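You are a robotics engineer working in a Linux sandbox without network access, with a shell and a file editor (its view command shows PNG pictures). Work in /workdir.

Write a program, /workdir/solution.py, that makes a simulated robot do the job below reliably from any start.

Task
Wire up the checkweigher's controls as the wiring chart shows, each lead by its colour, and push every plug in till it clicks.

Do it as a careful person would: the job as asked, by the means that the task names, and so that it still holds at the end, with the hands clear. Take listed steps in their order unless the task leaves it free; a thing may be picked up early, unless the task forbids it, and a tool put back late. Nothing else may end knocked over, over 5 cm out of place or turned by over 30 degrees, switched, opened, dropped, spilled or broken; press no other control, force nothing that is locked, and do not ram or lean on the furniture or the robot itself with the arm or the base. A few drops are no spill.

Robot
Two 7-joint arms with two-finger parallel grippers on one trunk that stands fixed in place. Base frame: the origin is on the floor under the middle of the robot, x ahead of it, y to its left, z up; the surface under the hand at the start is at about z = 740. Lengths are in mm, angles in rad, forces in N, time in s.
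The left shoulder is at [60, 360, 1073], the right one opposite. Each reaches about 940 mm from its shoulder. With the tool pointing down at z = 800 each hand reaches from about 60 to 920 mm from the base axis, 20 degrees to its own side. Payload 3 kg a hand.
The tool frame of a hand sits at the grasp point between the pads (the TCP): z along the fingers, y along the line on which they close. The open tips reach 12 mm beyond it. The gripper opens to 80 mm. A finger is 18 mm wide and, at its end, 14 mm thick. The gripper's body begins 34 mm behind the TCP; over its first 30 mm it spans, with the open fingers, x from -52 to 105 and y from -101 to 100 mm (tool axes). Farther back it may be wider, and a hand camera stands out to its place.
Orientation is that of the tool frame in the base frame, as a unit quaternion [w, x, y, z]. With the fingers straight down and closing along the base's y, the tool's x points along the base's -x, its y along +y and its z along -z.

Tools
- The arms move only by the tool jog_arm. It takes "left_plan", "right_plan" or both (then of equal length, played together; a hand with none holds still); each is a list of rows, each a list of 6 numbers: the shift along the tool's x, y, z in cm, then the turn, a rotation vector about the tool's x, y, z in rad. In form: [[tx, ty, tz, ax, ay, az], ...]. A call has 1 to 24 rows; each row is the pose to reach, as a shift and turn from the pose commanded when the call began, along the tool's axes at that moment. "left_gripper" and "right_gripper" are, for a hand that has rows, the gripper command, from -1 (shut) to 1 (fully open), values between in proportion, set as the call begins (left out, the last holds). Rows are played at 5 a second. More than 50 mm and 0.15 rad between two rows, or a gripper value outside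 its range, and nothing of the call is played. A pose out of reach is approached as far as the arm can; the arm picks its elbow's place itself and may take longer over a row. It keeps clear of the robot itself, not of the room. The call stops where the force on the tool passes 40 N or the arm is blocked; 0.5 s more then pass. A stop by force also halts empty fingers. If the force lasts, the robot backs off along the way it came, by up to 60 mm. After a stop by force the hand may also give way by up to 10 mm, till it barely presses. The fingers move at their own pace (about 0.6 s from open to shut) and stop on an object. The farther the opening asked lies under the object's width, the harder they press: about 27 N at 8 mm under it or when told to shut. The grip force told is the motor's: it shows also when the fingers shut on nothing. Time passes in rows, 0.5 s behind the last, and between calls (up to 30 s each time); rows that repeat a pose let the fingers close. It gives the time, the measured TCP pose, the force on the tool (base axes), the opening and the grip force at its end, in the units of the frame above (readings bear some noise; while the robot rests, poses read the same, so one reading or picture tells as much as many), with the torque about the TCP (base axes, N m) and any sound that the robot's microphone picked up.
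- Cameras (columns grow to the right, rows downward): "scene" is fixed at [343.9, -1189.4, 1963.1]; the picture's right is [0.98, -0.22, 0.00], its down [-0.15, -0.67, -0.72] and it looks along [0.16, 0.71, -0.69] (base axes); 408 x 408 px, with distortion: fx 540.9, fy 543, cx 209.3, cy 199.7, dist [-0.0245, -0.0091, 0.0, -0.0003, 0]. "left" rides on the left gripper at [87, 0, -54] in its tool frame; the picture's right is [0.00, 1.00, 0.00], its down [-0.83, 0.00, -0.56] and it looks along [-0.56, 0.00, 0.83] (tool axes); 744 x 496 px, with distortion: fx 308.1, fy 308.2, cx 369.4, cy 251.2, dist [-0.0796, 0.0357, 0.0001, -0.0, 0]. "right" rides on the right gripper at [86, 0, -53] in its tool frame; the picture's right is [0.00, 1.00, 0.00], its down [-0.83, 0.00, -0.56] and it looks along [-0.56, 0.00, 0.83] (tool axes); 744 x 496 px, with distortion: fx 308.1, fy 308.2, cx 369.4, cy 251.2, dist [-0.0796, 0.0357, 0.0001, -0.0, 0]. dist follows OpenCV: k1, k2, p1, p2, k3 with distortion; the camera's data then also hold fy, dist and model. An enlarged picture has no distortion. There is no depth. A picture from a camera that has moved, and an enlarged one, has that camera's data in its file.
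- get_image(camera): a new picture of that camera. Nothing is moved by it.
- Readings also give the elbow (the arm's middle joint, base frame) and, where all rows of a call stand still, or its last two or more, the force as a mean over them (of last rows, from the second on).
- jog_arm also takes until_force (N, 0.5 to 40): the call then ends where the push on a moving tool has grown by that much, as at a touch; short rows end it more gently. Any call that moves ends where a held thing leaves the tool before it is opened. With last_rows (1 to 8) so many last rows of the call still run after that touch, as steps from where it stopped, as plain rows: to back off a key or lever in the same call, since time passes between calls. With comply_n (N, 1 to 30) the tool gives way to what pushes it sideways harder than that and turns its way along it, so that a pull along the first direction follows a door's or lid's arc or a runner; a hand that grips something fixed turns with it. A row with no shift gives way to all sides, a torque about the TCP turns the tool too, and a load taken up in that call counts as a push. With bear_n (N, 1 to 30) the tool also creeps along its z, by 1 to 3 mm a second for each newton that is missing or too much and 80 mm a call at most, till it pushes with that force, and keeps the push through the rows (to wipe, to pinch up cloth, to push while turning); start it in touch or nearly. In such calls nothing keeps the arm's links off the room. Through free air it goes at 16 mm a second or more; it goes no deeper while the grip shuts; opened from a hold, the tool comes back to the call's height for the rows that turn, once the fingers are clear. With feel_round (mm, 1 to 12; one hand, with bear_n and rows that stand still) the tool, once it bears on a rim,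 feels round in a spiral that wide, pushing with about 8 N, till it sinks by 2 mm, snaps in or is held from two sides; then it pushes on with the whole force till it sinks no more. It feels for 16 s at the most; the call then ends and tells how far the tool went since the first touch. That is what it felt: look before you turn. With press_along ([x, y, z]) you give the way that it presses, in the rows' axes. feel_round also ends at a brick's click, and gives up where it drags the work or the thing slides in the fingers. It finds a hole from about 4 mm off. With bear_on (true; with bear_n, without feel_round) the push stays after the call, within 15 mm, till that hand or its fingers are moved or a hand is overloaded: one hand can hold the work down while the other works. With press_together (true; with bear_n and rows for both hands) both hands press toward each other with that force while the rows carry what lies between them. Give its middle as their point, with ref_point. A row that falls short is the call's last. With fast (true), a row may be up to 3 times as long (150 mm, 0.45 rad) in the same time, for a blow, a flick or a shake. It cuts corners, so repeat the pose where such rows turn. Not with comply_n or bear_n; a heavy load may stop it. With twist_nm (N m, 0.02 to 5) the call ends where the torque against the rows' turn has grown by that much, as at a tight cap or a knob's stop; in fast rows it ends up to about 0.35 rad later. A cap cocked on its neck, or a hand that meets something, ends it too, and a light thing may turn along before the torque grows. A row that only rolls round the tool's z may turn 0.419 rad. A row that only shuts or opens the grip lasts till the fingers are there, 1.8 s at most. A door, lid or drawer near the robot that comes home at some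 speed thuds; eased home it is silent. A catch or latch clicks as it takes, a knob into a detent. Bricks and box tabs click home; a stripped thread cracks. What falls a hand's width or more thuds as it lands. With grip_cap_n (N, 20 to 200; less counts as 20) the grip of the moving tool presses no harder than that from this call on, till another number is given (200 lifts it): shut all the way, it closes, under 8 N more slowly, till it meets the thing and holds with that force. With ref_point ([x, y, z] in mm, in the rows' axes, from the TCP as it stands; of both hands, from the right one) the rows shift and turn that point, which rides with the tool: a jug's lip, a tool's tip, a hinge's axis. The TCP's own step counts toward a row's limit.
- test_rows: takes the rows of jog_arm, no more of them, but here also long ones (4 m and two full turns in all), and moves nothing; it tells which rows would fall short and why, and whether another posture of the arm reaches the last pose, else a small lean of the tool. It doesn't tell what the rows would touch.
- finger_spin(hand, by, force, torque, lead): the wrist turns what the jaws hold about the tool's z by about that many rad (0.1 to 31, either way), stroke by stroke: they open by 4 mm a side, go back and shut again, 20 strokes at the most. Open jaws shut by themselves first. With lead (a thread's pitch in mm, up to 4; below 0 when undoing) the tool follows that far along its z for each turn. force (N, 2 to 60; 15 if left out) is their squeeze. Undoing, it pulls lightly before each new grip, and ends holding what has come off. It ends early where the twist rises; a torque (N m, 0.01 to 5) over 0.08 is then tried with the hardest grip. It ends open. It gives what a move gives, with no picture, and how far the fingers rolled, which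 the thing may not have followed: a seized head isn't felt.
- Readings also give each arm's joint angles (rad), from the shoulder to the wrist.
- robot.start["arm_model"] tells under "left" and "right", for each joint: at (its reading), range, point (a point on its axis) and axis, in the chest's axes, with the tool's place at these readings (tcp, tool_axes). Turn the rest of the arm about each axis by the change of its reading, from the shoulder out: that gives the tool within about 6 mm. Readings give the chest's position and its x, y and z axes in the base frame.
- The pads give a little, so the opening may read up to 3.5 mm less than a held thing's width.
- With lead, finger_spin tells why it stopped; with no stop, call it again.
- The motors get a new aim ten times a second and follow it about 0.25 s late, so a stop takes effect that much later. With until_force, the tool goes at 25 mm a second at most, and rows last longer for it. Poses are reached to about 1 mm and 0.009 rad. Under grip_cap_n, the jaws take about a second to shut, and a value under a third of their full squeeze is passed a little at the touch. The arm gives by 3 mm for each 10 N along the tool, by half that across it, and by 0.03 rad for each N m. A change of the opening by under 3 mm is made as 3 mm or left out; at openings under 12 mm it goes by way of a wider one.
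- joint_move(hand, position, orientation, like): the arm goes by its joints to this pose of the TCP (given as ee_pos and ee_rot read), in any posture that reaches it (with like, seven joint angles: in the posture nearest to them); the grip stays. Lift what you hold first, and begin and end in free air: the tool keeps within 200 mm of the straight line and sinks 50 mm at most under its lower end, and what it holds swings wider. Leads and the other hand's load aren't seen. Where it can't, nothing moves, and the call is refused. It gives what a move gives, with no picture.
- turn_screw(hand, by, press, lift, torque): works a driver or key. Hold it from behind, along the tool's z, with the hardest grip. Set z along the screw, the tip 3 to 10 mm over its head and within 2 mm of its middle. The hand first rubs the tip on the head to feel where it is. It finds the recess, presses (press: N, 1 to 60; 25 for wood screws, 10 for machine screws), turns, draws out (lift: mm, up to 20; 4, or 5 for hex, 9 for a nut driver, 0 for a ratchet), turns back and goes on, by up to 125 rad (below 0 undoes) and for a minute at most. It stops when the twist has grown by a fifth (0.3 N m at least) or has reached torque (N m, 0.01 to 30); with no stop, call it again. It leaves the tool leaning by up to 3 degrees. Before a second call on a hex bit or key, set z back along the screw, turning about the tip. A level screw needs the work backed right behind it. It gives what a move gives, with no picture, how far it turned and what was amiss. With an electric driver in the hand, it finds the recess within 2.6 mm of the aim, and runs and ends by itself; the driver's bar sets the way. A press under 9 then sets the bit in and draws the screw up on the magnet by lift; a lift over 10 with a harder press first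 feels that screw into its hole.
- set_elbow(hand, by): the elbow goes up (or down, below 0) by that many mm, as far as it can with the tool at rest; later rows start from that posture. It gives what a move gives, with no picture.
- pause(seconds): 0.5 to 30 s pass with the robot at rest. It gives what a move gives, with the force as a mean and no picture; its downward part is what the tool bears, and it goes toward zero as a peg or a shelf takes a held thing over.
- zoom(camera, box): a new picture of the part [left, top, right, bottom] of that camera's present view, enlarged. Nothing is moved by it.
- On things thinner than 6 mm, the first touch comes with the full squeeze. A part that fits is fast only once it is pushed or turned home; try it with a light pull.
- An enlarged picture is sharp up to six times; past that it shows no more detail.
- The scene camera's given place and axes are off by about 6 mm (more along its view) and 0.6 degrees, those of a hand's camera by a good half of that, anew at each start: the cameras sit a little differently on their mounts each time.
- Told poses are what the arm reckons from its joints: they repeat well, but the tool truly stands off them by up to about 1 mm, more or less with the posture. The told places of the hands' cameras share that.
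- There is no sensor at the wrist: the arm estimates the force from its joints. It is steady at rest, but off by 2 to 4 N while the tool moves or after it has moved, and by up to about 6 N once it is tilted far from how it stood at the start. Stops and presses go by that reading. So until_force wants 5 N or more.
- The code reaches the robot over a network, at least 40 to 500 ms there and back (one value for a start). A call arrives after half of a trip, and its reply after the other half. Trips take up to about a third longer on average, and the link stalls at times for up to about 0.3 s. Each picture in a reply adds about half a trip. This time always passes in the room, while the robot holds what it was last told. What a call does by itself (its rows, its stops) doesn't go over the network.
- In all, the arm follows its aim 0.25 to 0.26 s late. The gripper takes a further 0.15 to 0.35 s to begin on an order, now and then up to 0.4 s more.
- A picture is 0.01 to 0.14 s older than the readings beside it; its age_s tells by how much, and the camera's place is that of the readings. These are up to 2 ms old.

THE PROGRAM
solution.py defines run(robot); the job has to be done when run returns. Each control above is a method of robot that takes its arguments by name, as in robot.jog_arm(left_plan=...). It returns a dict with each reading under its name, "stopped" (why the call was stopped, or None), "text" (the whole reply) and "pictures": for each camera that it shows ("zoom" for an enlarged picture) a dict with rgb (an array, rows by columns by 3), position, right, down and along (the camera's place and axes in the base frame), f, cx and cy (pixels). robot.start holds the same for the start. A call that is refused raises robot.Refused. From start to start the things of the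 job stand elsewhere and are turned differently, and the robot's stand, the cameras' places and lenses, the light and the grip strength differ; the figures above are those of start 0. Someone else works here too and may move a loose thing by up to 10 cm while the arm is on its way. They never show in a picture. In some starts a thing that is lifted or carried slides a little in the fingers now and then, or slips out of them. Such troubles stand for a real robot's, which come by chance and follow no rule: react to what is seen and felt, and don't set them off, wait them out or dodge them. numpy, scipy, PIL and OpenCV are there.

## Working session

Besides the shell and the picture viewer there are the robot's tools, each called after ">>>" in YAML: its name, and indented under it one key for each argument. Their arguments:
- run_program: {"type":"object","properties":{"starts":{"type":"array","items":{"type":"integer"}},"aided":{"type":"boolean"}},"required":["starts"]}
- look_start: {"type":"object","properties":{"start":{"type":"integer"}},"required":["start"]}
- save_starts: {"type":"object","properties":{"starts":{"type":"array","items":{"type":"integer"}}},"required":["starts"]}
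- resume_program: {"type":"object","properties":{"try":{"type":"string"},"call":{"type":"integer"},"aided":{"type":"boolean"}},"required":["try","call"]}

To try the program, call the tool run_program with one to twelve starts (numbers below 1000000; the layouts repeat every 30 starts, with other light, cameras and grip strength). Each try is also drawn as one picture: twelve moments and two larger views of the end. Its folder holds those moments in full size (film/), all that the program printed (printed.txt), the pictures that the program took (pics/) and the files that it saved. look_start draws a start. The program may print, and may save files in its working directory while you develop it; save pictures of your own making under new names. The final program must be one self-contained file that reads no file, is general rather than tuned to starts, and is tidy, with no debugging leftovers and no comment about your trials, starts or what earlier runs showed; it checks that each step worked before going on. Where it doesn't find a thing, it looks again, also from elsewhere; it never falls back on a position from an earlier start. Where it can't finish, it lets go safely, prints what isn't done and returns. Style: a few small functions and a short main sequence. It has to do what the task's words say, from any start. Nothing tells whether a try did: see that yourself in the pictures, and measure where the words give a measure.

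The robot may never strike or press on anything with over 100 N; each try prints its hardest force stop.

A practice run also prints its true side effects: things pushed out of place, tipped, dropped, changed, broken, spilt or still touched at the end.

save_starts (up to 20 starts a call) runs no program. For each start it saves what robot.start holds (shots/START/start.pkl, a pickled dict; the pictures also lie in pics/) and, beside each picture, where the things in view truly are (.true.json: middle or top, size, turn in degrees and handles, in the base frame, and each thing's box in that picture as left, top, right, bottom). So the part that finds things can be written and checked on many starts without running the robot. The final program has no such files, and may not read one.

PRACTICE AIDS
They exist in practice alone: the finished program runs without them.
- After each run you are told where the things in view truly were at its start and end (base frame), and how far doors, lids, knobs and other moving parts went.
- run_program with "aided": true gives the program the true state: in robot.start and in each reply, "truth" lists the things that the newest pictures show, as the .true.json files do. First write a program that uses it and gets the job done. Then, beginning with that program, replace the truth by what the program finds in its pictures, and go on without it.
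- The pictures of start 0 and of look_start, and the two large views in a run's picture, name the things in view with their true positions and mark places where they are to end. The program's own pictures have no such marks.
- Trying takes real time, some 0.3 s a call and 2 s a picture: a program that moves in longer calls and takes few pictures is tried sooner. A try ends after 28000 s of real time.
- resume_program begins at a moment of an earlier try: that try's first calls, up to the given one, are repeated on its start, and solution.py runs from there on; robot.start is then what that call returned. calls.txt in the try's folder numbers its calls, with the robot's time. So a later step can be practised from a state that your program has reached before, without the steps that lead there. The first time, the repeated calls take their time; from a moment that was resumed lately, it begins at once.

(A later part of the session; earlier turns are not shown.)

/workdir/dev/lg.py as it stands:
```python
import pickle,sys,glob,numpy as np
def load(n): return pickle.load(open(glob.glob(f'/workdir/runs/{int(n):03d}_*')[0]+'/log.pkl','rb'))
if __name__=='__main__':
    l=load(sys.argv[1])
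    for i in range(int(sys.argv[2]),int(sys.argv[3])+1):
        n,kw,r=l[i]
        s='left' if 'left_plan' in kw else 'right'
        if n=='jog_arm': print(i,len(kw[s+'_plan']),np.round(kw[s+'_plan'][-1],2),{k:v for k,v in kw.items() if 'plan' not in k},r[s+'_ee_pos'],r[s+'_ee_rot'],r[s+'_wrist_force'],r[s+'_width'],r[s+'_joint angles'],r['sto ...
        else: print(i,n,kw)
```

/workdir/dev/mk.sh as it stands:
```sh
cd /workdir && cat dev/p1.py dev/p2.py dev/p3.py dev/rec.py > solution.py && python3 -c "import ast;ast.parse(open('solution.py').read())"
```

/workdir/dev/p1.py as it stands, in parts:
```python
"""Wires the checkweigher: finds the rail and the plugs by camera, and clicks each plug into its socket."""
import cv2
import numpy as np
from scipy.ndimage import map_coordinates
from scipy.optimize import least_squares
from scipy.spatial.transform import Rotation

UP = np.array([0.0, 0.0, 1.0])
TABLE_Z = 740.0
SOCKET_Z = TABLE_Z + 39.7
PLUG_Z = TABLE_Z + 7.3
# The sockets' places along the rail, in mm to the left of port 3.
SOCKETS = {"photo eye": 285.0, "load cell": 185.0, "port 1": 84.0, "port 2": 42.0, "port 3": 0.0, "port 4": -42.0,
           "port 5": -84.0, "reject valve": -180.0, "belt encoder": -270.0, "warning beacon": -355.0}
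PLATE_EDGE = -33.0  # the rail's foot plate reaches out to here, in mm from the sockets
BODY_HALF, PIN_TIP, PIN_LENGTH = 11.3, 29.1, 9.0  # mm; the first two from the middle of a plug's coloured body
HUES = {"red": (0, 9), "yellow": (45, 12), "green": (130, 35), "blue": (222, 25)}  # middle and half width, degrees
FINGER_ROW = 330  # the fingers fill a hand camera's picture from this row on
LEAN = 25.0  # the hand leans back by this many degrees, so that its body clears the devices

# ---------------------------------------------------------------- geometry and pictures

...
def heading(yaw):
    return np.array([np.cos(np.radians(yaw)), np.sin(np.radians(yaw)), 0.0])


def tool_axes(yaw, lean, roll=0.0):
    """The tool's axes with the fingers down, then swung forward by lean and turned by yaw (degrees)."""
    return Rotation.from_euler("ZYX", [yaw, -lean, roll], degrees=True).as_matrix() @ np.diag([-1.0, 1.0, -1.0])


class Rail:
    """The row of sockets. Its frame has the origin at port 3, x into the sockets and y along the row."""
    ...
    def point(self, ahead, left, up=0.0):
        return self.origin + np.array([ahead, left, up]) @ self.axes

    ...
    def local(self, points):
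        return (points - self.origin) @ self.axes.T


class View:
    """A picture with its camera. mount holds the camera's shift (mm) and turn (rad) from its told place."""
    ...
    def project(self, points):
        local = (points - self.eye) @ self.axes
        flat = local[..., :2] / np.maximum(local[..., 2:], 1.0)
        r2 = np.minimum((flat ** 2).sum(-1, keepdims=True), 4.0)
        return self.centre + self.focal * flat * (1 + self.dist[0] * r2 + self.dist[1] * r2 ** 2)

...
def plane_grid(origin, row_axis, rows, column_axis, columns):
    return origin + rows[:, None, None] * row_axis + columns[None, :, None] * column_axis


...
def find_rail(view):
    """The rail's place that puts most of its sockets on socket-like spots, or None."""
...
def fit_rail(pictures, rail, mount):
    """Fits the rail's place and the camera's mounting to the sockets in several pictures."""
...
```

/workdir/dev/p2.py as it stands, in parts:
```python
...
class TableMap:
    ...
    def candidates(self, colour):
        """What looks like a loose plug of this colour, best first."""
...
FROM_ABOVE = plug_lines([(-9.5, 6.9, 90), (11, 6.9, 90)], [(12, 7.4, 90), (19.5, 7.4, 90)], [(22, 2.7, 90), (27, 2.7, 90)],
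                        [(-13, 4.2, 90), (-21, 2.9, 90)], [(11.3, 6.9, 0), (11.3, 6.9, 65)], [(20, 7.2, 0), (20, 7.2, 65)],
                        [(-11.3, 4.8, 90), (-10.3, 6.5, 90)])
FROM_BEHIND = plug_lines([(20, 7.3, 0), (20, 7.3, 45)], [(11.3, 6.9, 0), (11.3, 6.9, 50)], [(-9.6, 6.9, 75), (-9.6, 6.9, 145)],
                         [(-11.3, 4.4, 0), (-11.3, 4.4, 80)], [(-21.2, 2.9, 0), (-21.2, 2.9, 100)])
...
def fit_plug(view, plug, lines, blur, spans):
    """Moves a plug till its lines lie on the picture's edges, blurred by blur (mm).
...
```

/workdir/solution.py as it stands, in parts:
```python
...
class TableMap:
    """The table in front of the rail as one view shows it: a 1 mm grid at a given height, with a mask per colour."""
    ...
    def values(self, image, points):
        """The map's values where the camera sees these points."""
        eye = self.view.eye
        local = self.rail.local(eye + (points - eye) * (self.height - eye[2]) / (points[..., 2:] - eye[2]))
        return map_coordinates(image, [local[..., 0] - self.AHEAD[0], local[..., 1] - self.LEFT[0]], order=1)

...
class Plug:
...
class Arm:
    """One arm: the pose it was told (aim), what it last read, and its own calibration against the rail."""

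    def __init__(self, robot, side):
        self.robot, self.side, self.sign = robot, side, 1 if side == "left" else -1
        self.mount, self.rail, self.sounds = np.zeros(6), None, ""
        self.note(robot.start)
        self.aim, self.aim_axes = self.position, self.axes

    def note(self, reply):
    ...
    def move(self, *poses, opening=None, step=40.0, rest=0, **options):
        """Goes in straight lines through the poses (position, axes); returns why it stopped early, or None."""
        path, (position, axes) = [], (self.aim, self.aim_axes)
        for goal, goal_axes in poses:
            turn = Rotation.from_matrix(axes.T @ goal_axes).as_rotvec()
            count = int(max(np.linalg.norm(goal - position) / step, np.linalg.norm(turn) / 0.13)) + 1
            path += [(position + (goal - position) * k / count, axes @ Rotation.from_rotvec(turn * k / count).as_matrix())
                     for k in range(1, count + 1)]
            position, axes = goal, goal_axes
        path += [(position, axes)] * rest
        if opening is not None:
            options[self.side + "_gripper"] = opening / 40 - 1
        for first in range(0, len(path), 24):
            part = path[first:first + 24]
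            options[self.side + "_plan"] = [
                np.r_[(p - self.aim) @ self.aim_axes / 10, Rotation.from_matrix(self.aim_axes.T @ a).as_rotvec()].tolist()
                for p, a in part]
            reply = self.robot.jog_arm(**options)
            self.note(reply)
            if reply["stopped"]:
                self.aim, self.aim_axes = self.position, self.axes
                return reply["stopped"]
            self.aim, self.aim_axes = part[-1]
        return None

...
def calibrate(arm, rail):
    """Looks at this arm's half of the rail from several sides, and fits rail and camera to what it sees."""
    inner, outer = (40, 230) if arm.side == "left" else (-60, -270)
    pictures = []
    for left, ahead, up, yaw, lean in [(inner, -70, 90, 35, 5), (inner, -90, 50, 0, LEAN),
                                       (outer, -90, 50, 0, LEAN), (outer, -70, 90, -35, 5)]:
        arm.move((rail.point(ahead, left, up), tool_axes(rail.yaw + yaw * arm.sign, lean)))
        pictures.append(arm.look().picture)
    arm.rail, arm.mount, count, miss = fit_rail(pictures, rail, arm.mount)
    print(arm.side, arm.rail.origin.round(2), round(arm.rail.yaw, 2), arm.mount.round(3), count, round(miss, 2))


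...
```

```bash
cd /workdir && cp dev/p3.py dev/p3_v1.py && cat > dev/p3.py <<'E'


# ---------------------------------------------------------------- the arms

class Arm:
    """One arm: the pose it was told (aim), what it last read, and its own calibration against the rail."""

    def __init__(self, robot, side):
        self.robot, self.side, self.sign = robot, side, 1 if side == "left" else -1
        self.mount, self.rail, self.heard = np.zeros(6), None, ""
        self.note(robot.start)
        self.aim, self.aim_axes = self.start, self.start_axes = self.position, self.axes

    def note(self, reply):
        w, x, y, z = reply[self.side + "_ee_rot"]
        self.position, self.axes = np.array(reply[self.side + "_ee_pos"]), Rotation.from_quat([x, y, z, w]).as_matrix()
        self.width, self.force = reply[self.side + "_width"], np.array(reply[self.side + "_wrist_force"])
        self.heard += " ".join(line for line in reply["text"].splitlines() if line.startswith("heard"))

    def move(self, *poses, opening=None, step=40.0, rest=0, **options):
        """Goes in straight lines through the poses (position, axes); tells whether it got through unstopped."""
        path, (position, axes) = [], (self.aim, self.aim_axes)
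        for goal, goal_axes in poses:
            turn = Rotation.from_matrix(axes.T @ goal_axes).as_rotvec()
            count = int(np.ceil(max(np.linalg.norm(goal - position) / step, np.linalg.norm(turn) / 0.13) - 1e-3))
            path += [(position + (goal - position) * k / count, axes @ Rotation.from_rotvec(turn * k / count).as_matrix())
                     for k in range(1, count + 1)]
            position, axes = goal, goal_axes
        path += [(position, axes)] * max(rest, not path)
        if opening is not None:
            options[self.side + "_gripper"] = opening / 40 - 1
        for first in range(0, len(path), 24):
            part = path[first:first + 24]
            options[self.side + "_plan"] = [
                np.r_[(p - self.aim) @ self.aim_axes / 10, Rotation.from_matrix(self.aim_axes.T @ a).as_rotvec()].tolist()
                for p, a in part]
            reply = self.robot.jog_arm(**options)
            self.note(reply)
            if reply["stopped"]:
                self.aim, self.aim_axes = self.position, self.axes
                return False
            self.aim, self.aim_axes = part[-1]
        return True

    def shift(self, by, **options):
        return self.move((self.aim + by, self.aim_axes), **options)

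    def rise_to(self, height, **options):
        return self.shift(max(height - self.aim[2], 0) * UP, **options)

    def grip(self, opening):
        self.move(opening=opening, rest=2)

    def holds(self):
        return 12 < self.width < 15.5

    def look(self):
        return View(self.robot.get_image(camera=self.side)["pictures"][self.side], self.mount)

    def zoom(self, point, radius):
        """An enlarged view of what lies within radius (mm) of a point."""
        view = View(self.robot.start["pictures"][self.side], self.mount)
        as_at_start = self.start + self.start_axes @ ((point - self.position) @ self.axes)
        half = np.clip(radius * view.focal[0] / ((as_at_start - view.eye) @ view.axes[:, 2]), 55, 150)
        middle = np.clip(view.project(as_at_start), half, np.array(view.rgb.shape[1::-1]) - half)
        box = np.r_[middle - half, middle + half].astype(int).tolist()
        return View(self.robot.zoom(camera=self.side, box=box)["pictures"]["zoom"], self.mount)

    def park(self):
        self.rise_to(TABLE_Z + 150)
        self.move((np.array([480.0, 480.0 * self.sign, TABLE_Z + 280]), tool_axes(0, 0)))


class Arms:
    """Both arms. One works at a time, while the other waits at its side."""

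    def __init__(self, robot):
        self.left, self.right = Arm(robot, "left"), Arm(robot, "right")
        self.working = self.right

    def for_work_at(self, y):
        if y * self.working.sign < -25:
            self.working.park()
            self.working = self.left if y > 0 else self.right
        return self.working


def locate_rail(arm):
    for left, height in [(60, 170), (-60, 200), (200, 200), (60, 120)]:
        arm.move((np.array([500.0, left, TABLE_Z + height]), tool_axes(0, 18)))
        rail = find_rail(arm.look())
        if rail:
            return rail
    return None


def calibrate(arm, rail):
    """Looks at this arm's half of the rail from several sides, and fits rail and camera to what it sees."""
    inner, outer = (40, 230) if arm.side == "left" else (-60, -270)
    pictures = []
    for offset in (0, -30):
        for left, ahead, up, yaw, lean in [(inner, -70, 90, 35, 5), (inner, -90, 50, 0, LEAN),
                                           (outer, -90, 50, 0, LEAN), (outer, -70, 90, -35, 5)]:
            arm.move((rail.point(ahead, left + offset * arm.sign, up), tool_axes(rail.yaw + yaw * arm.sign, lean)))
            pictures.append(arm.look().picture)
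        arm.rail, arm.mount, count, miss = fit_rail(pictures, rail, np.zeros(6))
        dbg("cal", arm.side, arm.rail.origin, arm.rail.yaw, arm.mount.round(3).tolist(), count, miss)
        if count >= 12 and miss < 0.4:
            return True
    return False


def set_up(arms):
    """Finds the rail and calibrates both arms against it; tells whether that worked."""
    rail = locate_rail(arms.for_work_at(100))
    return bool(rail) and calibrate(arms.working, rail) and calibrate(arms.for_work_at(-100), arms.left.rail)


# ---------------------------------------------------------------- picking a plug up

def closer_look(arm, plug):
    return fit_plug(arm.zoom(plug.centre, 42), plug, FROM_ABOVE, 0.4, [8, 8, 9, 0, 0])


def find_loose(arms, colour, sockets):
    """Looks, from several places if need be, for a loose plug for each of these sockets."""
    rail, found = arms.left.rail, []
    middle = np.mean([SOCKETS[name] for name in CHART[colour]])
    for ahead, left in [(-190, 0), (-130, 70), (-130, -70), (-260, 130), (-260, -130)]:
        arm = arms.for_work_at(rail.point(0, middle + left)[1])
        spot = arm.rail.point(ahead, middle + left, 150)
        arm.move((np.array([max(spot[0], 440), *spot[1:]]), tool_axes(rail.yaw, 0)), opening=60)
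        for guess in TableMap(arm.look(), arm.rail).candidates(colour)[:len(sockets) + 2]:
            if all(np.linalg.norm(guess.centre - other.centre) > 25 for other in found):
                plug = closer_look(arm, guess)
                dbg(" seen", colour, rail.local(plug.centre)[:2], plug.yaw, guess.score, plug.score)
                found += [plug] * int(plug.score > 0.3 and plug.score + 0.4 * guess.score > 0.55)
                if len(found) == len(sockets):
                    return found
    return found


def next_move(rail, plugs, sockets):
    """Pairs plugs and sockets so that the lead stays untwisted, and picks the pair to do first."""
    lefts = [rail.local(plug.centre)[1] for plug in plugs]
    if len(plugs) == 1:
        return plugs[0], min(sockets, key=lambda name: abs(SOCKETS[name] - lefts[0]))

    def trouble(pair):
        own, other, socket = lefts[pair[0]], lefts[1 - pair[0]], SOCKETS[pair[1]]
        return abs(socket - own) + 1000 * ((socket - other) * np.sign(own - other) < 45)

    index, name = min(zip(np.argsort(lefts), sorted(sockets, key=SOCKETS.get)), key=trouble)
    return plugs[index], name


def hand_clear(rail, positions, axes):
    """Whether the hand's body, with its TCP at these positions, stays off the devices and the plugs in them."""
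    corners = np.array([(x, y, -37) for x in (-23, 23) for y in (-102, -50, 0, 50, 102)] + [(-52, -18, -48), (-52, 18, -48)])
    ahead, _, up = np.moveaxis(rail.local(positions[..., None, :] + corners @ axes.T), -1, 0)
    return ((ahead < -44) | ((ahead < -2) & (up > 10))).all(-1)


def way_in(table, plug, colour, hanging, yaw, opening):
    """The fingers' way to the plug: down at a spot free of cables, then sideways and back along the plug.

    Cables that lie over or beside the plug are so pushed aside, not caught between the fingers.
    """
    along, across, reach = heading(yaw), heading(yaw + 90), int(opening / 2 + 15)
    grip = np.array([*(plug.centre - 2 * along)[:2], GRIP_Z])
    clutter = table.clutter(plug, colour, hanging,
                            plane_grid(plug.centre, along, np.arange(-20.0, 126), across, np.arange(-125.0, 126)))
    footprint = np.zeros((56, 2 * reach + 1), np.float32)
    footprint[:35] = footprint[:, reach - 11:reach + 12] = 1
    covered = cv2.matchTemplate(clutter.astype(np.float32), footprint, cv2.TM_CCORR)
    ahead, left = np.mgrid[:len(covered), reach - 125:126 - reach]
    spots = grip + ahead[..., None] * along + left[..., None] * across
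    over_plug = (np.abs(left) > 3) & (ahead < 44)
    cost = 2 * np.maximum(covered - 10, 0) + np.abs(left) + 0.5 * ahead + 40 * over_plug
    for points in (spots, grip + ahead[..., None] * along):
        cost[table.rail.local(points)[..., 0] > max(-67, table.rail.local(grip)[0] + 3)] = np.inf
        cost[~hand_clear(table.rail, points, tool_axes(yaw, LEAN))] = np.inf
    best = np.unravel_index(cost.argmin(), cost.shape)
    dbg("  entry", ahead[best], left[best], "covered", covered[0, 125 - reach], "->", covered[best])
    level, in_line = (17 if over_plug[best] else 5) * UP, grip + ahead[best] * along
    return [spots[best] + level, in_line + level, in_line + 5 * UP, grip + 5 * UP, grip]


def pick(arm, plug, colour, hanging):
    """Takes the plug by its body and lifts it; tells whether it is in the fingers."""
    yaw = np.clip(plug.yaw, -60, 60)
    arm.move((plug.centre + 15 * heading(yaw) + 130 * UP, tool_axes(yaw, 0)), opening=60)
    table = TableMap(arm.look(), arm.rail)
    guess = next((p for p in table.candidates(colour) if np.linalg.norm(p.centre - plug.centre) < 14), plug)
    plug = closer_look(arm, guess)
    dbg("  close", arm.rail.local(plug.centre)[:2], plug.yaw, guess.score, plug.score)
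    yaws = [plug.yaw - np.sign(plug.yaw) * less for less in (0, 10, 20, 30, 40)]
    yaws = [y for y in yaws if abs(y) < 80 and hand_clear(arm.rail, plug.centre + (GRIP_Z - PLUG_Z) * UP, tool_axes(y, LEAN))]
    if plug.score < 0.25 or not yaws:
        return False
    axes, opening = tool_axes(yaws[0], LEAN), 23 + 0.55 * abs(yaws[0] - plug.yaw)
    way = way_in(table, plug, colour, hanging, yaws[0], opening)
    arm.move(*[(np.array([*way[0][:2], z]), axes) for z in (TABLE_Z + 100, TABLE_Z + 40)], opening=opening, step=25)
    if arm.move(*[(point, axes) for point in way[:-1]], step=4, until_force=8):
        arm.move((way[-1], axes), step=2, until_force=8)
    if np.linalg.norm((arm.position - way[-1])[:2]) < 5 and arm.position[2] < GRIP_Z + 11:
        arm.grip(0)
    dbg("  grasp", arm.position - way[-1], arm.width, arm.force)
    if not arm.holds():
        arm.grip(opening)
        arm.rise_to(CARRY_Z + 30, step=20)
        return False
    height = arm.aim[2] + 4
    arm.move(*[(np.array([*point[:2], height]), axes) for point in (way[-1], way[1], way[0])],
             (np.array([*way[0][:2], height + 20]), axes), step=8)
    arm.rise_to(CARRY_Z, step=15)
    return True


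def put_down(arm, spot, socket):
    """Lays a held plug on the table near spot, a little towards its socket, and opens the fingers."""
    if arm.width > 3:
        ahead, left, _ = arm.rail.local(spot)
        place = arm.rail.point(np.clip(ahead, -170, -95), left + np.clip(SOCKETS[socket] - left, -15, 15), -SOCKET_Z)
        axes = tool_axes(arm.rail.yaw, LEAN)
        arm.rise_to(CARRY_Z, step=15)
        arm.move((place + CARRY_Z * UP, axes), (place + (GRIP_Z + 22) * UP, axes), step=15)
        arm.move((place + (GRIP_Z + 1) * UP, axes), step=3, until_force=7)
    arm.grip(25)
    arm.rise_to(CARRY_Z + 30, step=20)


# ---------------------------------------------------------------- plugging in

def held_plug(arm):
    """The plug in the fingers as the hand's camera sees it, or None if it doesn't sit well enough to be pushed."""
    expected = Plug(arm.position + 2 * arm.rail.axes[0] - (GRIP_Z - PLUG_Z) * UP, arm.rail.axes[0])
    plug = fit_plug(arm.zoom(expected.centre, 22), expected, FROM_BEHIND, 0.16, [7, 1, 0, 8, 8])
    ahead, _, up = expected.axes @ (plug.centre - expected.centre)
    dbg("  held", expected.axes @ (plug.centre - expected.centre), plug.pitch, plug.score, arm.width)
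    return plug if plug.score > 0.3 and abs(ahead) < 6.5 and -3 < up < 6 and abs(plug.pitch) < 8 else None


def let_go(arm):
    """Takes the push off a seated plug, opens the fingers and lifts them clear."""
    into = arm.rail.axes[0]
    arm.shift(((arm.position - arm.aim) @ into + 1) * into, step=5)
    arm.grip(25)
    arm.shift(55 * UP - 8 * into, step=20)


def plug_in(arm, name):
    """Carries the held plug to the socket and pushes it in; tells whether it clicked."""
    rail, into = arm.rail, arm.rail.axes[0]
    for left, up in [(0, 0), (0, 0), (0, 1.5), (0, -1.5)]:
        if not arm.move((rail.point(-56, SOCKETS[name], CARRY_Z - SOCKET_Z), tool_axes(rail.yaw, LEAN)), step=20):
            return False
        plug = held_plug(arm) if arm.holds() else None
        if not plug:
            return False
        tip = (plug.centre + PIN_TIP * plug.direction - arm.position) @ arm.axes
        axes, mouth = tool_axes(rail.yaw, LEAN - plug.pitch), rail.point(0, SOCKETS[name] + left, up)
        if not arm.move(*[(mouth - back * into - axes @ tip, axes) for back in (16, 5)], step=10):
            return False
        arm.shift(mouth - 3.5 * into - (arm.position + arm.axes @ tip), step=3)
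        arm.heard = ""
        dbg("  before", rail.local(arm.position + arm.axes @ tip) - [0, SOCKETS[name], 0], arm.force)
        for depth in (20, 4, 4):
            unstopped = arm.shift(depth * into, step=3, rest=1)
            dbg("  push", rail.local(arm.position + arm.axes @ tip) - [0, SOCKETS[name], 0], arm.force, arm.width, arm.heard)
            if "snap" in arm.heard:
                let_go(arm)
                return True
            if not unstopped or arm.force @ into < -28:
                break
        arm.move((mouth - 16 * into - axes @ tip, axes), step=6)
    return False


def wire_lead(arms, colour, wired):
    """Plugs in whichever ends of this lead are still loose, and adds their sockets to wired."""
    for _ in range(7):
        sockets = [name for name in CHART[colour] if name not in wired]
        plugs = sockets and find_loose(arms, colour, sockets)
        if not plugs:
            return
        plug, socket = next_move(arms.left.rail, plugs, sockets)
        arm = arms.for_work_at((plug.centre[1] + arms.left.rail.socket(socket)[1]) / 2)
        dbg(colour, socket, arm.side)
        if pick(arm, plug, colour, {c for c, names in CHART.items() if wired.intersection(names)}):
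            spot = arm.aim
            if plug_in(arm, socket):
                wired.add(socket)
            else:
                put_down(arm, spot, socket)


# ---------------------------------------------------------------- checking

def seated_plug(arm, name):
    """The plug in this socket as seen from above, or None."""
    rail = arm.rail
    arm.move((rail.point(-30, SOCKETS[name], 105), tool_axes(rail.yaw, 0)), opening=60)
    expected = Plug(rail.point(SEATED - 2, SOCKETS[name]), rail.axes[0])
    plug = fit_plug(arm.zoom(expected.centre, 36), expected, FROM_ABOVE, 0.3, [8, 4, 5, 0, 0])
    dbg(" check", name, rail.local(plug.centre) - [SEATED, SOCKETS[name], 0], plug.yaw, plug.score)
    return plug if plug.score > 0.2 else None


def push_home(arm, plug):
    """Takes a plug that stands out of its socket by its body and pushes it in."""
    into, axes = arm.rail.axes[0], tool_axes(arm.rail.yaw, LEAN)
    grip = plug.centre - 3 * into + (GRIP_Z - PLUG_Z) * UP
    arm.move((grip + 55 * UP - 8 * into, axes), (grip + 22 * UP, axes), opening=25, step=20)
    if arm.move((grip, axes), step=4, until_force=8):
        arm.grip(0)
        if arm.holds():
            arm.shift((SEATED - arm.rail.local(plug.centre)[0] + 7) * into, step=3, rest=1)
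    let_go(arm)


def is_home(arms, name):
    """Looks whether the socket's plug is fully in; one that has crept out is pushed again."""
    arm = arms.for_work_at(arms.left.rail.socket(name)[1])
    for tries_left in (2, 1, 0):
        plug = seated_plug(arm, name)
        if plug and arm.rail.local(plug.centre)[0] > SEATED - 1.2:
            return True
        if not plug or not tries_left:
            return False
        push_home(arm, plug)


def run(robot):
    arms, wired = Arms(robot), set()
    if not set_up(arms):
        print("The rail's sockets could not be located.")
    else:
        for _ in range(3):
            for colour in CHART:
                wire_lead(arms, colour, wired)
            wired = {name for name in sorted(wired, key=SOCKETS.get) if is_home(arms, name)}
            if len(wired) == len(SOCKETS):
                break
    arms.working.park()
    for colour, names in CHART.items():
        for name in names:
            if name not in wired:
                print(f"Not done: the {colour} lead is not plugged into {name}.")
E
python3 - <<'E'
p='/workdir/dev/p1.py'; s=open(p).read()
s=s.replace('''PLUG_Z = TABLE_Z + 7.3
''','''PLUG_Z = TABLE_Z + 7.3  # the axis of a plug that lies on the table
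GRIP_Z = TABLE_Z + 15.7  # the TCP when it grips such a plug, with the fingertips just off the table
CARRY_Z = TABLE_Z + 78.0
# The wiring chart: each lead's colour with its two sockets, in the order of work.
CHART = {"blue": ("port 4", "reject valve"), "green": ("port 1", "load cell"), "yellow": ("port 2", "photo eye"),
         "red": ("port 3", "belt encoder"), "black": ("port 5", "warning beacon")}
''')
s=s.replace('''BODY_HALF, PIN_TIP, PIN_LENGTH = 11.3, 29.1, 9.0  # mm; the first two from the middle of a plug's coloured body
''','''BODY_HALF, PIN_TIP = 11.3, 29.1  # mm from the middle of a plug's coloured body
SEATED = -19.0  # where that middle stands, from its socket, when the plug is home
''')
open(p,'w').write(s)
E
cat > dev/rec.py <<'E'


_run = run
LOG = []


def dbg(*items):
    def text(x):
        if isinstance(x, np.ndarray): return "[" + " ".join(f"{v:.1f}" for v in x) + "]"
        if isinstance(x, (float, np.floating)): return f"{x:.2f}"
        return str(x)
    print(f"#{len(LOG) - 1}", *map(text, items))


def run(robot):
    import pickle
    LOG.append(("start", {}, robot.start))

    class Rec:
        start, Refused = robot.start, robot.Refused

        def __getattr__(self, name):
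            def call(**kw):
                r = getattr(robot, name)(**kw)
                keep = dict(r)
                if r.get("pictures"):
                    keep["pictures"] = {k: dict(p, rgb=cv2.imencode(".jpg", p["rgb"], [1, 97])[1]) for k, p in r["pictures"].items()}
                LOG.append((name, dict(kw), keep))
                heard = [l for l in r["text"].splitlines() if l.startswith("heard")]
                if (heard and heard != ["heard: snap"]) or r.get("stopped"):
                    dbg("   !", heard, (r.get("stopped") or "")[:170])
                return r
            return call
    try:
        _run(Rec())
    finally:
        pickle.dump(LOG, open("log.pkl", "wb"))
E
python3 - <<'E'
p='/workdir/dev/lg.py'; s=open(p).read()
s=s.replace("def load(n): return pickle.load(open(glob.glob(f'/workdir/runs/{int(n):03d}_*')[0]+'/log.pkl','rb'))","""import cv2
def load(n):
    l=pickle.load(open(glob.glob(f'/workdir/runs/{int(n):03d}_*')[0]+'/log.pkl','rb'))
    for _,_,r in l:
        for p in (r.get('pictures') or {}).values():
            if p['rgb'].ndim<3: p['rgb']=cv2.imdecode(p['rgb'],1)
    return l""")
open(p,'w').write(s)
E
sh dev/mk.sh; df -h /workdir | tail -1; du -sh runs; python3 -m pyflakes solution.py 2>&1 | head
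cat > dev/t5.py <<'E'
import sys,time; sys.path.insert(0,'dev')
from lg import *
exec(open('solution.py').read())
l=load(8)
M={'left':np.array([1.938,0.391,1.962,0,0.002,0.002]),'right':np.array([-.25,-4.08,-8.73,-.001,-.006,.004])}
rail=Rail(760,30,0)
for i,col,h in [(15,'green',[]),(31,'green',['green']),(47,'yellow',['green']),(63,'yellow',['green','yellow']),(90,'blue',[]),(122,'red',['blue']),(138,'red',['blue','red']),(154,'black',['blue','red'])]:
    c=l[i][1]['camera']; v=View(l[i][2]['pictures'][c],M[c]); t=time.time(); m=TableMap(v,rail)
    p=min(m.candidates(col),key=lambda p:np.linalg.norm(p.centre-v.eye)); p=fit_plug(v,p,FROM_ABOVE,0.5,[8,8,9,0,0])
    print(i,col,rail.local(p.centre),p.yaw,p.score); way_in(m,p,col,h,p.yaw,23); print(time.time()-t)
E
python3 dev/t5.py
```

```text
/dev/vda        252G  1.7G   80G   3% /
191M	runs
python3.13: No module named pyflakes
15 green [-135.35982986  151.98490944  -32.4       ] -7.470648916711175 0.3929547751740607
#-1   entry 0 0 covered 1.63 -> 1.63
0.590613603591919
31 green [-132.41226607   57.71030048  -32.4       ] -33.749539271284135 0.39950138901391585
#-1   entry 0 1 covered 13.11 -> 6.13
0.7175683975219727
47 yellow [-179.75909049  288.59021596  -32.4       ] 13.970739688353001 0.5160391249603997
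#-1   entry 30 0 covered 29.65 -> 9.21
0.6038589477539062
63 yellow [-125.74351954  183.55806189  -32.4       ] -31.290014040326213 0.39045707467277074
#-1   entry 54 -2 covered 164.42 -> 9.10
0.7315170764923096
90 blue [-81.04377115  20.7558341  -32.4       ] -3.3656376751729025 0.5127002170872099
#-1   entry 0 0 covered 0.00 -> 0.00
0.5289716720581055
122 red [-115.26943289 -206.7261519   -32.4       ] -5.893916109212584 0.5277277264980135
#-1   entry 0 0 covered -0.00 -> -0.00
0.5266275405883789
138 red [-101.01029264 -118.80881141  -32.4       ] 28.859904370715938 0.5165922508913172
#-1   entry 0 0 covered 0.00 -> 0.00
0.5199501514434814
154 black [-126.8961996  -283.53776737  -32.4       ] 18.565060122684176 0.47363207077018826
#-1   entry 0 0 covered 0.00 -> 0.00
0.5754473209381104
```

>>> run_program:
  starts: [0,6]
  aided: true

```text
start 0: the program ran to its end; ended at 1178 s after 664 calls; force stops 0; side effects: none; picture: runs/010_start0/film.png
truly, at the start (base frame, mm): green lead middle [502.0, 148.0, 743.0]; green plug middle [630.0, 181.0, 747.0], turned -96.0 degrees; green plug middle [622.0, 98.0, 747.0], turned -95.0 degrees; yellow lead middle [476.0, 249.0, 743.0]; yellow plug middle [585.0, 320.0, 747.0], turned -75.0 degrees; yellow plug middle [607.0, 239.0, 747.0], turned -80.0 degrees; red lead middle [530.0, -123.0, 743.0]; red plug middle [658.0, -93.0, 747.0], turned -95.0 degrees; red plug middle [650.0, -177.0, 747.0], turned -95.0 degrees; blue lead middle [558.0, 15.0, 743.0]; blue plug middle [684.0, 51.0, 747.0], turned -93.0 degrees; blue plug middle [680.0, -33.0, 747.0], turned -93.0 degrees; black lead middle [534.0, -332.0, 743.0]; black plug middle [638.0, -251.0, 747.0], turned -71.0 degrees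; black plug middle [666.0, -330.0, 747.0], turned -71.0 degrees
truly, at the end (base frame, mm): green lead middle [623.0, 162.0, 758.0]; green plug middle [745.0, 215.0, 780.0], turned -90.0 degrees; green plug middle [745.0, 114.0, 780.0], turned -90.0 degrees; yellow lead middle [635.0, 195.0, 760.0]; yellow plug middle [745.0, 315.0, 780.0], turned -90.0 degrees; yellow plug middle [745.0, 72.0, 780.0], turned -90.0 degrees; red lead middle [643.0, -111.0, 762.0]; red plug middle [745.0, 30.0, 779.0], turned -90.0 degrees; red plug middle [745.0, -240.0, 779.0], turned -90.0 degrees; blue lead middle [625.0, -74.0, 757.0]; blue plug middle [745.0, -12.0, 779.0], turned -90.0 degrees; blue plug middle [745.0, -150.0, 780.0], turned -90.0 degrees; black lead middle [641.0, -192.0, 760.0]; black plug middle [745.0, -54.0, 780.0], turned -90.0 degrees; black plug middle [744.0, -325.0, 779.0], turned -90.0 degrees
7 0.0] 0.57 0.34
#351  check load cell [-1.3 0.4 0.0] -0.22 0.39
#360  check load cell [-1.3 0.4 0.0] 0.20 0.39
#369  check load cell [-1.4 0.3 0.0] -0.01 0.40
#371  check photo eye [-1.4 0.5 0.0] 0.17 0.43
#380  check photo eye [-1.2 0.5 0.0] 0.33 0.42
#395  seen red [-20.3 16.8] 14.56 0.26 0.17
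#398  seen red [-4.0 8.9] 2.31 0.26 0.22
#401  seen red [-12.6 29.9] 8.05 0.27 0.21
#421  check reject valve [-1.0 0.4 0.0] 0.30 0.36
#423  check port 5 [-1.3 0.2 0.0] -0.08 0.30
#432  check port 5 [-1.8 0.2 0.0] -0.10 0.30
#441  check port 5 [-1.2 0.3 0.0] 0.01 0.30
#443  check port 4 [-1.4 0.3 0.0] -0.60 0.41
#452  check port 4 [-1.6 0.1 0.0] -1.11 0.41
#461  check port 4 [-1.5 0.2 0.0] -1.00 0.41
#465  check port 3 [-1.2 0.3 0.0] 0.06 0.39
#467  check port 2 [-1.3 0.4 0.0] 0.27 0.41
#476  check port 2 [-1.5 0.4 0.0] 0.22 0.41
#485  check port 2 [-1.3 0.5 0.0] 0.30 0.42
#487  check port 1 [-1.2 0.3 0.0] 0.58 0.35
#496  check port 1 [-1.7 0.2 0.0] -0.90 0.34
#505  check port 1 [-1.2 0.6 0.0] 0.33 0.34
#507  check photo eye [-1.3 0.3 0.0] 0.32 0.42
#516  check photo eye [-1.6 0.3 0.0] 0.22 0.41
#525  check photo eye [-1.6 0.4 0.0] 0.36 0.42
#532  seen blue [-13.7 -41.3] -2.18 0.37 0.23
#535  seen blue [-13.0 -22.0] 5.19 0.32 0.20
#550  seen green [-15.6 64.4] 1.04 0.26 0.20
#559  seen yellow [-20.8 26.5] -12.73 0.34 0.23
#562  seen yellow [-13.5 14.0] -8.07 0.37 0.21
#565  seen yellow [-13.2 35.9] -2.27 0.41 0.23
#574  seen red [-28.4 12.9] 19.41 0.25 0.17
#577  seen red [-4.0 8.8] 2.01 0.28 0.23
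#580  seen red [-12.2 29.5] 8.55 0.26 0.20
#600  check reject valve [-0.8 0.4 0.0] 0.27 0.37
#602  check port 5 [-1.6 0.0 0.0] 0.01 0.30
#611  check port 5 [-1.7 0.2 0.0] 0.06 0.29
#620  check port 5 [-1.6 0.3 0.0] -0.27 0.30
#624  check port 3 [-1.6 0.3 0.0] 0.23 0.39
#633  check port 3 [-1.4 0.2 0.0] -0.10 0.39
#642  check port 3 [-1.5 0.1 0.0] 0.48 0.40
#644  check port 1 [-1.3 0.6 0.0] 0.69 0.34
#653  check port 1 [-1.5 0.2 0.0] -0.47 0.35
#662  check port 1 [-1.3 0.4 0.0] 0.62 0.34
Not done: the blue lead is not plugged into port 4.
Not done: the green lead is not plugged into port 1.
Not done: the green lead is not plugged into load cell.
Not done: the yellow lead is not plugged into port 2.
Not done: the yellow lead is not plugged into photo eye.
Not done: the red lead is not plugged into port 3.
Not done: the red lead is not plugged into belt encoder.
Not done: the black lead is not plugged into port 5.
Not done: the black lead is not plugged into warning beacon.

start 6: the program ran to its end; ended at 1069 s after 628 calls; force stops 0; side effects: none; picture: runs/010_start6/film.png
truly, at the start (base frame, mm): green lead middle [453.0, 185.0, 743.0]; green plug middle [575.0, 233.0, 747.0], turned -87.0 degrees; green plug middle [579.0, 150.0, 747.0], turned -87.0 degrees; yellow lead middle [426.0, 410.0, 743.0]; yellow plug middle [556.0, 391.0, 747.0], turned -117.0 degrees; yellow plug middle [518.0, 316.0, 747.0], turned -117.0 degrees; red lead middle [444.0, 4.0, 744.0]; red plug middle [564.0, 65.0, 747.0], turned -79.0 degrees; red plug middle [571.0, -18.0, 747.0], turned -83.0 degrees; blue lead middle [418.0, 38.0, 743.0]; blue plug middle [530.0, 106.0, 747.0], turned -78.0 degrees; blue plug middle [548.0, 25.0, 747.0],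 turned -79.0 degrees; black lead middle [393.0, -146.0, 743.0]; black plug middle [512.0, -91.0, 747.0], turned -84.0 degrees; black plug middle [521.0, -175.0, 747.0], turned -84.0 degrees; wiring chart middle [884.0, 82.0, 873.0], turned -89.0 degrees
truly, at the end (base frame, mm): green lead middle [523.0, 212.0, 759.0]; green plug middle [645.0, 265.0, 780.0], turned -90.0 degrees; green plug middle [645.0, 164.0, 780.0], turned -90.0 degrees; yellow lead middle [535.0, 245.0, 764.0]; yellow plug middle [645.0, 365.0, 780.0], turned -90.0 degrees; yellow plug middle [645.0, 122.0, 780.0], turned -90.0 degrees; red lead middle [541.0, -58.0, 761.0]; red plug middle [645.0, 80.0, 780.0], turned -90.0 degrees; red plug middle [645.0, -189.0, 780.0], turned -91.0 degrees; blue lead middle [535.0, -57.0, 760.0]; blue plug middle [645.0, 38.0, 780.0], turned -90.0 degrees; blue plug middle [645.0, -100.0, 780.0], turned -90.0 degrees; black lead middle [542.0, -139.0, 759.0]; black plug middle [645.0, -4.0, 780.0], turned -90.0 degrees; black plug middle [645.0, -275.0, 780.0], turned -90.0 degrees
83  check reject valve [-0.8 0.4 0.0] 0.34 0.38
#285  check port 5 [-1.6 0.0 0.0] -0.61 0.31
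#294  check port 5 [-1.3 0.2 0.0] -0.50 0.28
#303  check port 5 [-1.4 0.1 0.0] -0.55 0.29
#307  check port 4 [-2.4 -0.9 0.0] 1.58 0.38
#316  check port 4 [-1.5 -0.1 0.0] -0.08 0.40
#325  check port 4 [-1.5 -0.1 0.0] 0.07 0.41
#327  check port 3 [-1.3 -0.0 0.0] 1.27 0.39
#336  check port 3 [-1.4 0.2 0.0] 0.76 0.40
#345  check port 3 [-1.3 0.0 0.0] -0.20 0.40
#347  check port 2 [-1.5 -0.2 0.0] 0.40 0.44
#356  check port 2 [-1.3 -0.1 0.0] 0.33 0.45
#365  check port 2 [-1.4 0.0 0.0] 0.49 0.45
#367  check port 1 [-1.3 -0.0 0.0] 0.57 0.38
#376  check port 1 [-0.9 0.3 0.0] 0.40 0.38
#378  check load cell [-1.5 -0.2 0.0] -0.04 0.42
#387  check load cell [-1.7 0.0 0.0] -0.01 0.43
#396  check load cell [-1.8 -0.1 0.0] 0.12 0.42
#398  check photo eye [-1.0 -0.3 0.0] -0.77 0.44
#407  seen blue [-12.9 -42.4] 5.96 0.40 0.21
#426  seen green [-12.6 63.6] -0.06 0.29 0.21
#435  seen yellow [-28.7 30.8] -9.77 0.33 0.22
#438  seen yellow [-12.8 12.2] -7.48 0.40 0.21
#441  seen yellow [-12.5 35.5] -1.62 0.42 0.25
#473  check belt encoder [-1.3 0.9 0.0] -1.77 0.42
#482  check belt encoder [-1.1 0.3 0.0] -0.39 0.44
#484  check reject valve [-0.5 0.1 0.0] 0.46 0.37
#488  check port 1 [-1.5 0.0 0.0] 0.41 0.35
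#497  check port 1 [-1.8 0.2 0.0] 0.45 0.37
#506  check port 1 [-1.6 0.2 0.0] 0.53 0.36
#508  check photo eye [-1.4 -0.1 0.0] -0.66 0.41
#517  check photo eye [-1.5 -0.4 0.0] -0.83 0.40
#526  check photo eye [-1.2 -0.3 0.0] -0.70 0.42
#535  seen blue [-12.8 -43.4] 3.24 0.41 0.21
#554  seen green [-12.2 64.0] -0.13 0.29 0.21
#563  seen yellow [-28.5 31.0] -9.85 0.35 0.22
#566  seen yellow [-12.7 12.1] -7.66 0.41 0.22
#569  seen yellow [-12.0 35.4] -1.84 0.44 0.24
#594  seen black [-161.4 -188.9] -113.72 0.29 0.20
#602  check belt encoder [-1.2 0.5 0.0] -0.53 0.44
#604  check reject valve [-0.6 0.2 0.0] 0.58 0.36
#608  check photo eye [-1.3 -0.2 0.0] -0.69 0.42
#617  check photo eye [-1.4 0.0 0.0] -0.71 0.41
#626  check photo eye [-1.4 -0.0 0.0] -1.07 0.41
Not done: the blue lead is not plugged into port 4.
Not done: the green lead is not plugged into port 1.
Not done: the green lead is not plugged into load cell.
Not done: the yellow lead is not plugged into port 2.
Not done: the yellow lead is not plugged into photo eye.
Not done: the red lead is not plugged into port 3.
Not done: the black lead is not plugged into port 5.
Not done: the black lead is not plugged into warning beacon.
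```

```bash
cd /workdir; ls runs
```

```text
002_start0
003_start0
004_start0
005_start0
006_start0
007_start0
008_start0
009_start0
010_start0
010_start6
```

```bash
cd /workdir; sed -n 1,125p runs/010_start0/printed.txt | cut -c1-200
```

```text
#12 cal left [759.9 30.0 779.7] -0.00 [1.939, 0.22, 1.658, -0.0, 0.001, 0.003] 20 0.15
#22 cal right [760.3 30.2 779.7] -0.07 [0.424, -3.51, -8.688, 0.001, -0.007, 0.005] 21 0.09
#25  seen blue [-80.2 21.4] -2.28 0.98 0.48
#26  seen blue [-84.8 -62.6] -2.67 0.96 0.54
#26 blue reject valve right
#29   close [-85.3 -62.7] -3.23 1.00 0.56
#29   entry 0 0 covered -0.00 -> -0.00
#33   grasp [0.2 -0.2 0.0] 13.70 [-2.0 1.4 1.9]
#37   held [-0.0 0.2 -0.0] -0.21 0.60 13.70
#39   before [-3.4 0.5 1.2] [-2.7 2.0 0.7]
#40   push [8.9 0.1 -0.2] [-24.7 -3.4 3.8] 13.70 heard: snap
#46  seen blue [-76.8 15.3] 30.47 0.91 0.49
#46 blue port 4 right
#49   close [-77.7 15.3] 31.22 0.94 0.55
#49   entry 0 0 covered -0.00 -> -0.00
#53   grasp [0.1 -0.1 0.7] 13.50 [-0.9 2.3 1.5]
#57   held [-0.3 0.5 -0.7] 0.14 0.56 13.50
#59   before [-3.0 -0.4 0.4] [-1.9 1.9 0.3]
#60   push [9.2 0.1 -0.2] [-25.5 -3.4 4.9] 13.50 heard: snap
#68  seen green [-134.7 152.2] -6.02 0.86 0.47
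#69  seen green [-142.1 68.7] -5.36 0.81 0.51
#69 green port 1 left
#72   close [-142.6 68.4] -5.73 0.93 0.48
#72   entry 0 0 covered -0.00 -> -0.00
#76   grasp [-0.1 -0.4 0.3] 13.70 [-2.0 2.0 1.6]
#80   held [-0.1 0.4 -0.6] 0.11 0.54 13.70
#82   before [-3.1 -0.4 0.9] [-3.1 0.9 0.1]
#83   push [9.2 0.3 -0.4] [-25.5 4.3 5.1] 13.70 heard: snap
#89  seen green [-108.0 175.1] 23.13 0.85 0.47
#89 green load cell left
#92   close [-108.9 174.9] 22.53 0.92 0.55
#92   entry 0 0 covered 5.47 -> 5.47
#96   grasp [0.2 0.1 0.0] 13.70 [-2.1 0.1 1.1]
#100   held [0.1 0.7 -0.1] 0.31 0.55 13.70
#102   before [-3.7 -0.1 0.3] [-2.8 0.3 2.1]
#103   push [9.7 0.7 -0.8] [-24.6 3.7 7.4] 13.50 heard: snap
#109  seen yellow [-157.9 208.7] 9.48 1.00 0.56
#110  seen yellow [-179.3 288.9] 14.96 0.95 0.62
#110 yellow photo eye left
#113   close [-179.5 289.1] 14.74 0.97 0.57
#113   entry 26 0 covered 23.59 -> 9.80
#117   grasp [0.3 -0.0 -0.2] 13.50 [-1.0 -0.3 1.9]
#121   held [-0.3 0.3 -0.0] 0.11 0.56 13.70
#123   before [-3.5 -0.1 -0.0] [-2.3 0.4 0.5]
#124   push [10.3 0.4 -0.6] [-22.2 2.7 4.8] 13.50 heard: snap
#130  seen yellow [-139.6 188.9] -34.50 0.66 0.50
#130 yellow port 2 left
#133   close [-139.7 189.3] -34.19 0.79 0.47
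#133   entry 65 -1 covered 237.24 -> 9.07
#137   grasp [-0.3 -0.4 0.0] 13.70 [-2.2 0.3 3.5]
#141   held [0.2 -0.0 0.1] 0.82 0.59 13.70
#143   before [-3.8 0.5 0.5] [-2.3 -0.6 -0.2]
#144   push [8.6 -0.3 -0.6] [-25.4 3.6 4.5] 13.50 heard: snap
#152  seen red [-114.5 -206.0] -5.34 0.99 0.54
#153  seen red [-106.7 -122.4] -5.65 0.98 0.51
#153 red belt encoder right
#156   close [-115.3 -206.2] -5.88 0.99 0.58
#156   entry 0 0 covered 0.00 -> 0.00
#160   grasp [-0.3 -0.2 1.0] 13.70 [-1.5 1.6 1.3]
#164   held [-0.0 0.9 -0.5] -0.02 0.59 13.70
#166   before [-3.1 0.3 0.2] [-2.7 3.0 1.7]
#167   push [8.9 0.6 -1.3] [-23.3 2.8 3.8] 13.50 heard: snap
#173  seen red [-97.7 -114.7] 28.11 0.97 0.52
#173 red port 3 right
#176   close [-98.3 -115.2] 28.05 0.99 0.57
#176   entry 0 0 covered 0.00 -> 0.00
#180   grasp [-0.0 0.2 1.2] 13.70 [-1.4 2.8 1.3]
#184   held [-0.1 0.8 -1.3] -0.08 0.53 13.70
#186   before [-3.6 -0.1 0.4] [-1.7 1.4 0.6]
#187   push [8.7 0.6 -0.7] [-24.3 -4.3 4.2] 13.70 heard: snap
#193  seen black [-126.6 -282.2] 19.20 0.67 0.50
#194  seen black [-99.2 -361.3] 19.44 0.62 0.52
#194 black warning beacon right
#197   close [-98.8 -362.1] 18.31 0.85 0.59
#197   entry 0 0 covered 0.00 -> 0.00
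#201   grasp [-0.5 -0.2 0.9] 13.70 [-2.1 1.4 0.3]
#205   held [0.8 0.8 -0.9] 0.06 0.50 13.70
#207   before [-3.6 -0.2 0.0] [-2.5 2.7 0.6]
#208   push [9.4 0.4 -0.7] [-24.4 3.3 5.9] 13.70 heard: snap
#214  seen black [-117.6 -268.8] 23.11 0.65 0.51
#214 black port 5 right
#217   close [-118.0 -269.5] 22.89 0.78 0.61
#217   entry 47 33 covered 97.51 -> 9.03
#222   grasp [2.1 0.9 2.4] 13.50 [7.5 3.8 3.1]
#226   held [-0.2 1.3 -2.8] -0.13 0.47 13.50
#228   before [-3.8 -0.3 0.7] [-2.3 1.0 0.2]
#229   push [10.0 1.1 -0.6] [-19.1 1.3 2.2] 13.30 heard: snap
#234  check warning beacon [-1.6 -0.2 0.0] -1.06 0.38
#243  check warning beacon [-1.4 -0.1 0.0] -1.27 0.37
#252  check warning beacon [-1.6 -0.2 0.0] -1.27 0.37
#254  check belt encoder [-1.9 0.6 0.0] 0.32 0.43
#263  check belt encoder [-1.3 0.4 0.0] -0.05 0.45
#272  check belt encoder [-1.6 0.5 0.0] -0.27 0.44
#274  check reject valve [-0.8 0.3 0.0] 0.11 0.36
#276  check port 5 [-1.6 -0.3 0.0] -0.42 0.28
#285  check port 5 [-1.6 -0.0 0.0] -0.28 0.30
#294  check port 5 [-0.9 0.1 0.0] -0.26 0.29
#296  check port 4 [-1.2 0.1 0.0] -0.51 0.39
#300  check port 3 [-1.2 0.1 0.0] 0.98 0.38
#309  check port 3 [-1.2 0.5 0.0] 0.07 0.38
#311  check port 2 [-1.4 0.7 0.0] 0.18 0.42
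#320  check port 2 [-1.6 0.6 0.0] 0.02 0.42
#329  check port 2 [-1.1 0.5 0.0] 0.41 0.41
#331  check port 1 [-1.3 0.4 0.0] -0.67 0.34
#340  check port 1 [-1.3 0.4 0.0] 0.30 0.35
#349  check port 1 [-0.9 0.7 0.0] 0.57 0.34
#351  check load cell [-1.3 0.4 0.0] -0.22 0.39
#360  check load cell [-1.3 0.4 0.0] 0.20 0.39
#369  check load cell [-1.4 0.3 0.0] -0.01 0.40
#371  check photo eye [-1.4 0.5 0.0] 0.17 0.43
#380  check photo eye [-1.2 0.5 0.0] 0.33 0.42
#395  seen red [-20.3 16.8] 14.56 0.26 0.17
#398  seen red [-4.0 8.9] 2.31 0.26 0.22
#401  seen red [-12.6 29.9] 8.05 0.27 0.21
#421  check reject valve [-1.0 0.4 0.0] 0.30 0.36
#423  check port 5 [-1.3 0.2 0.0] -0.08 0.30
#432  check port 5 [-1.8 0.2 0.0] -0.10 0.30
#441  check port 5 [-1.2 0.3 0.0] 0.01 0.30
#443  check port 4 [-1.4 0.3 0.0] -0.60 0.41
#452  check port 4 [-1.6 0.1 0.0] -1.11 0.41
#461  check port 4 [-1.5 0.2 0.0] -1.00 0.41
#465  check port 3 [-1.2 0.3 0.0] 0.06 0.39
#467  check port 2 [-1.3 0.4 0.0] 0.27 0.41
#476  check port 2 [-1.5 0.4 0.0] 0.22 0.41
#485  check port 2 [-1.3 0.5 0.0] 0.30 0.42
```

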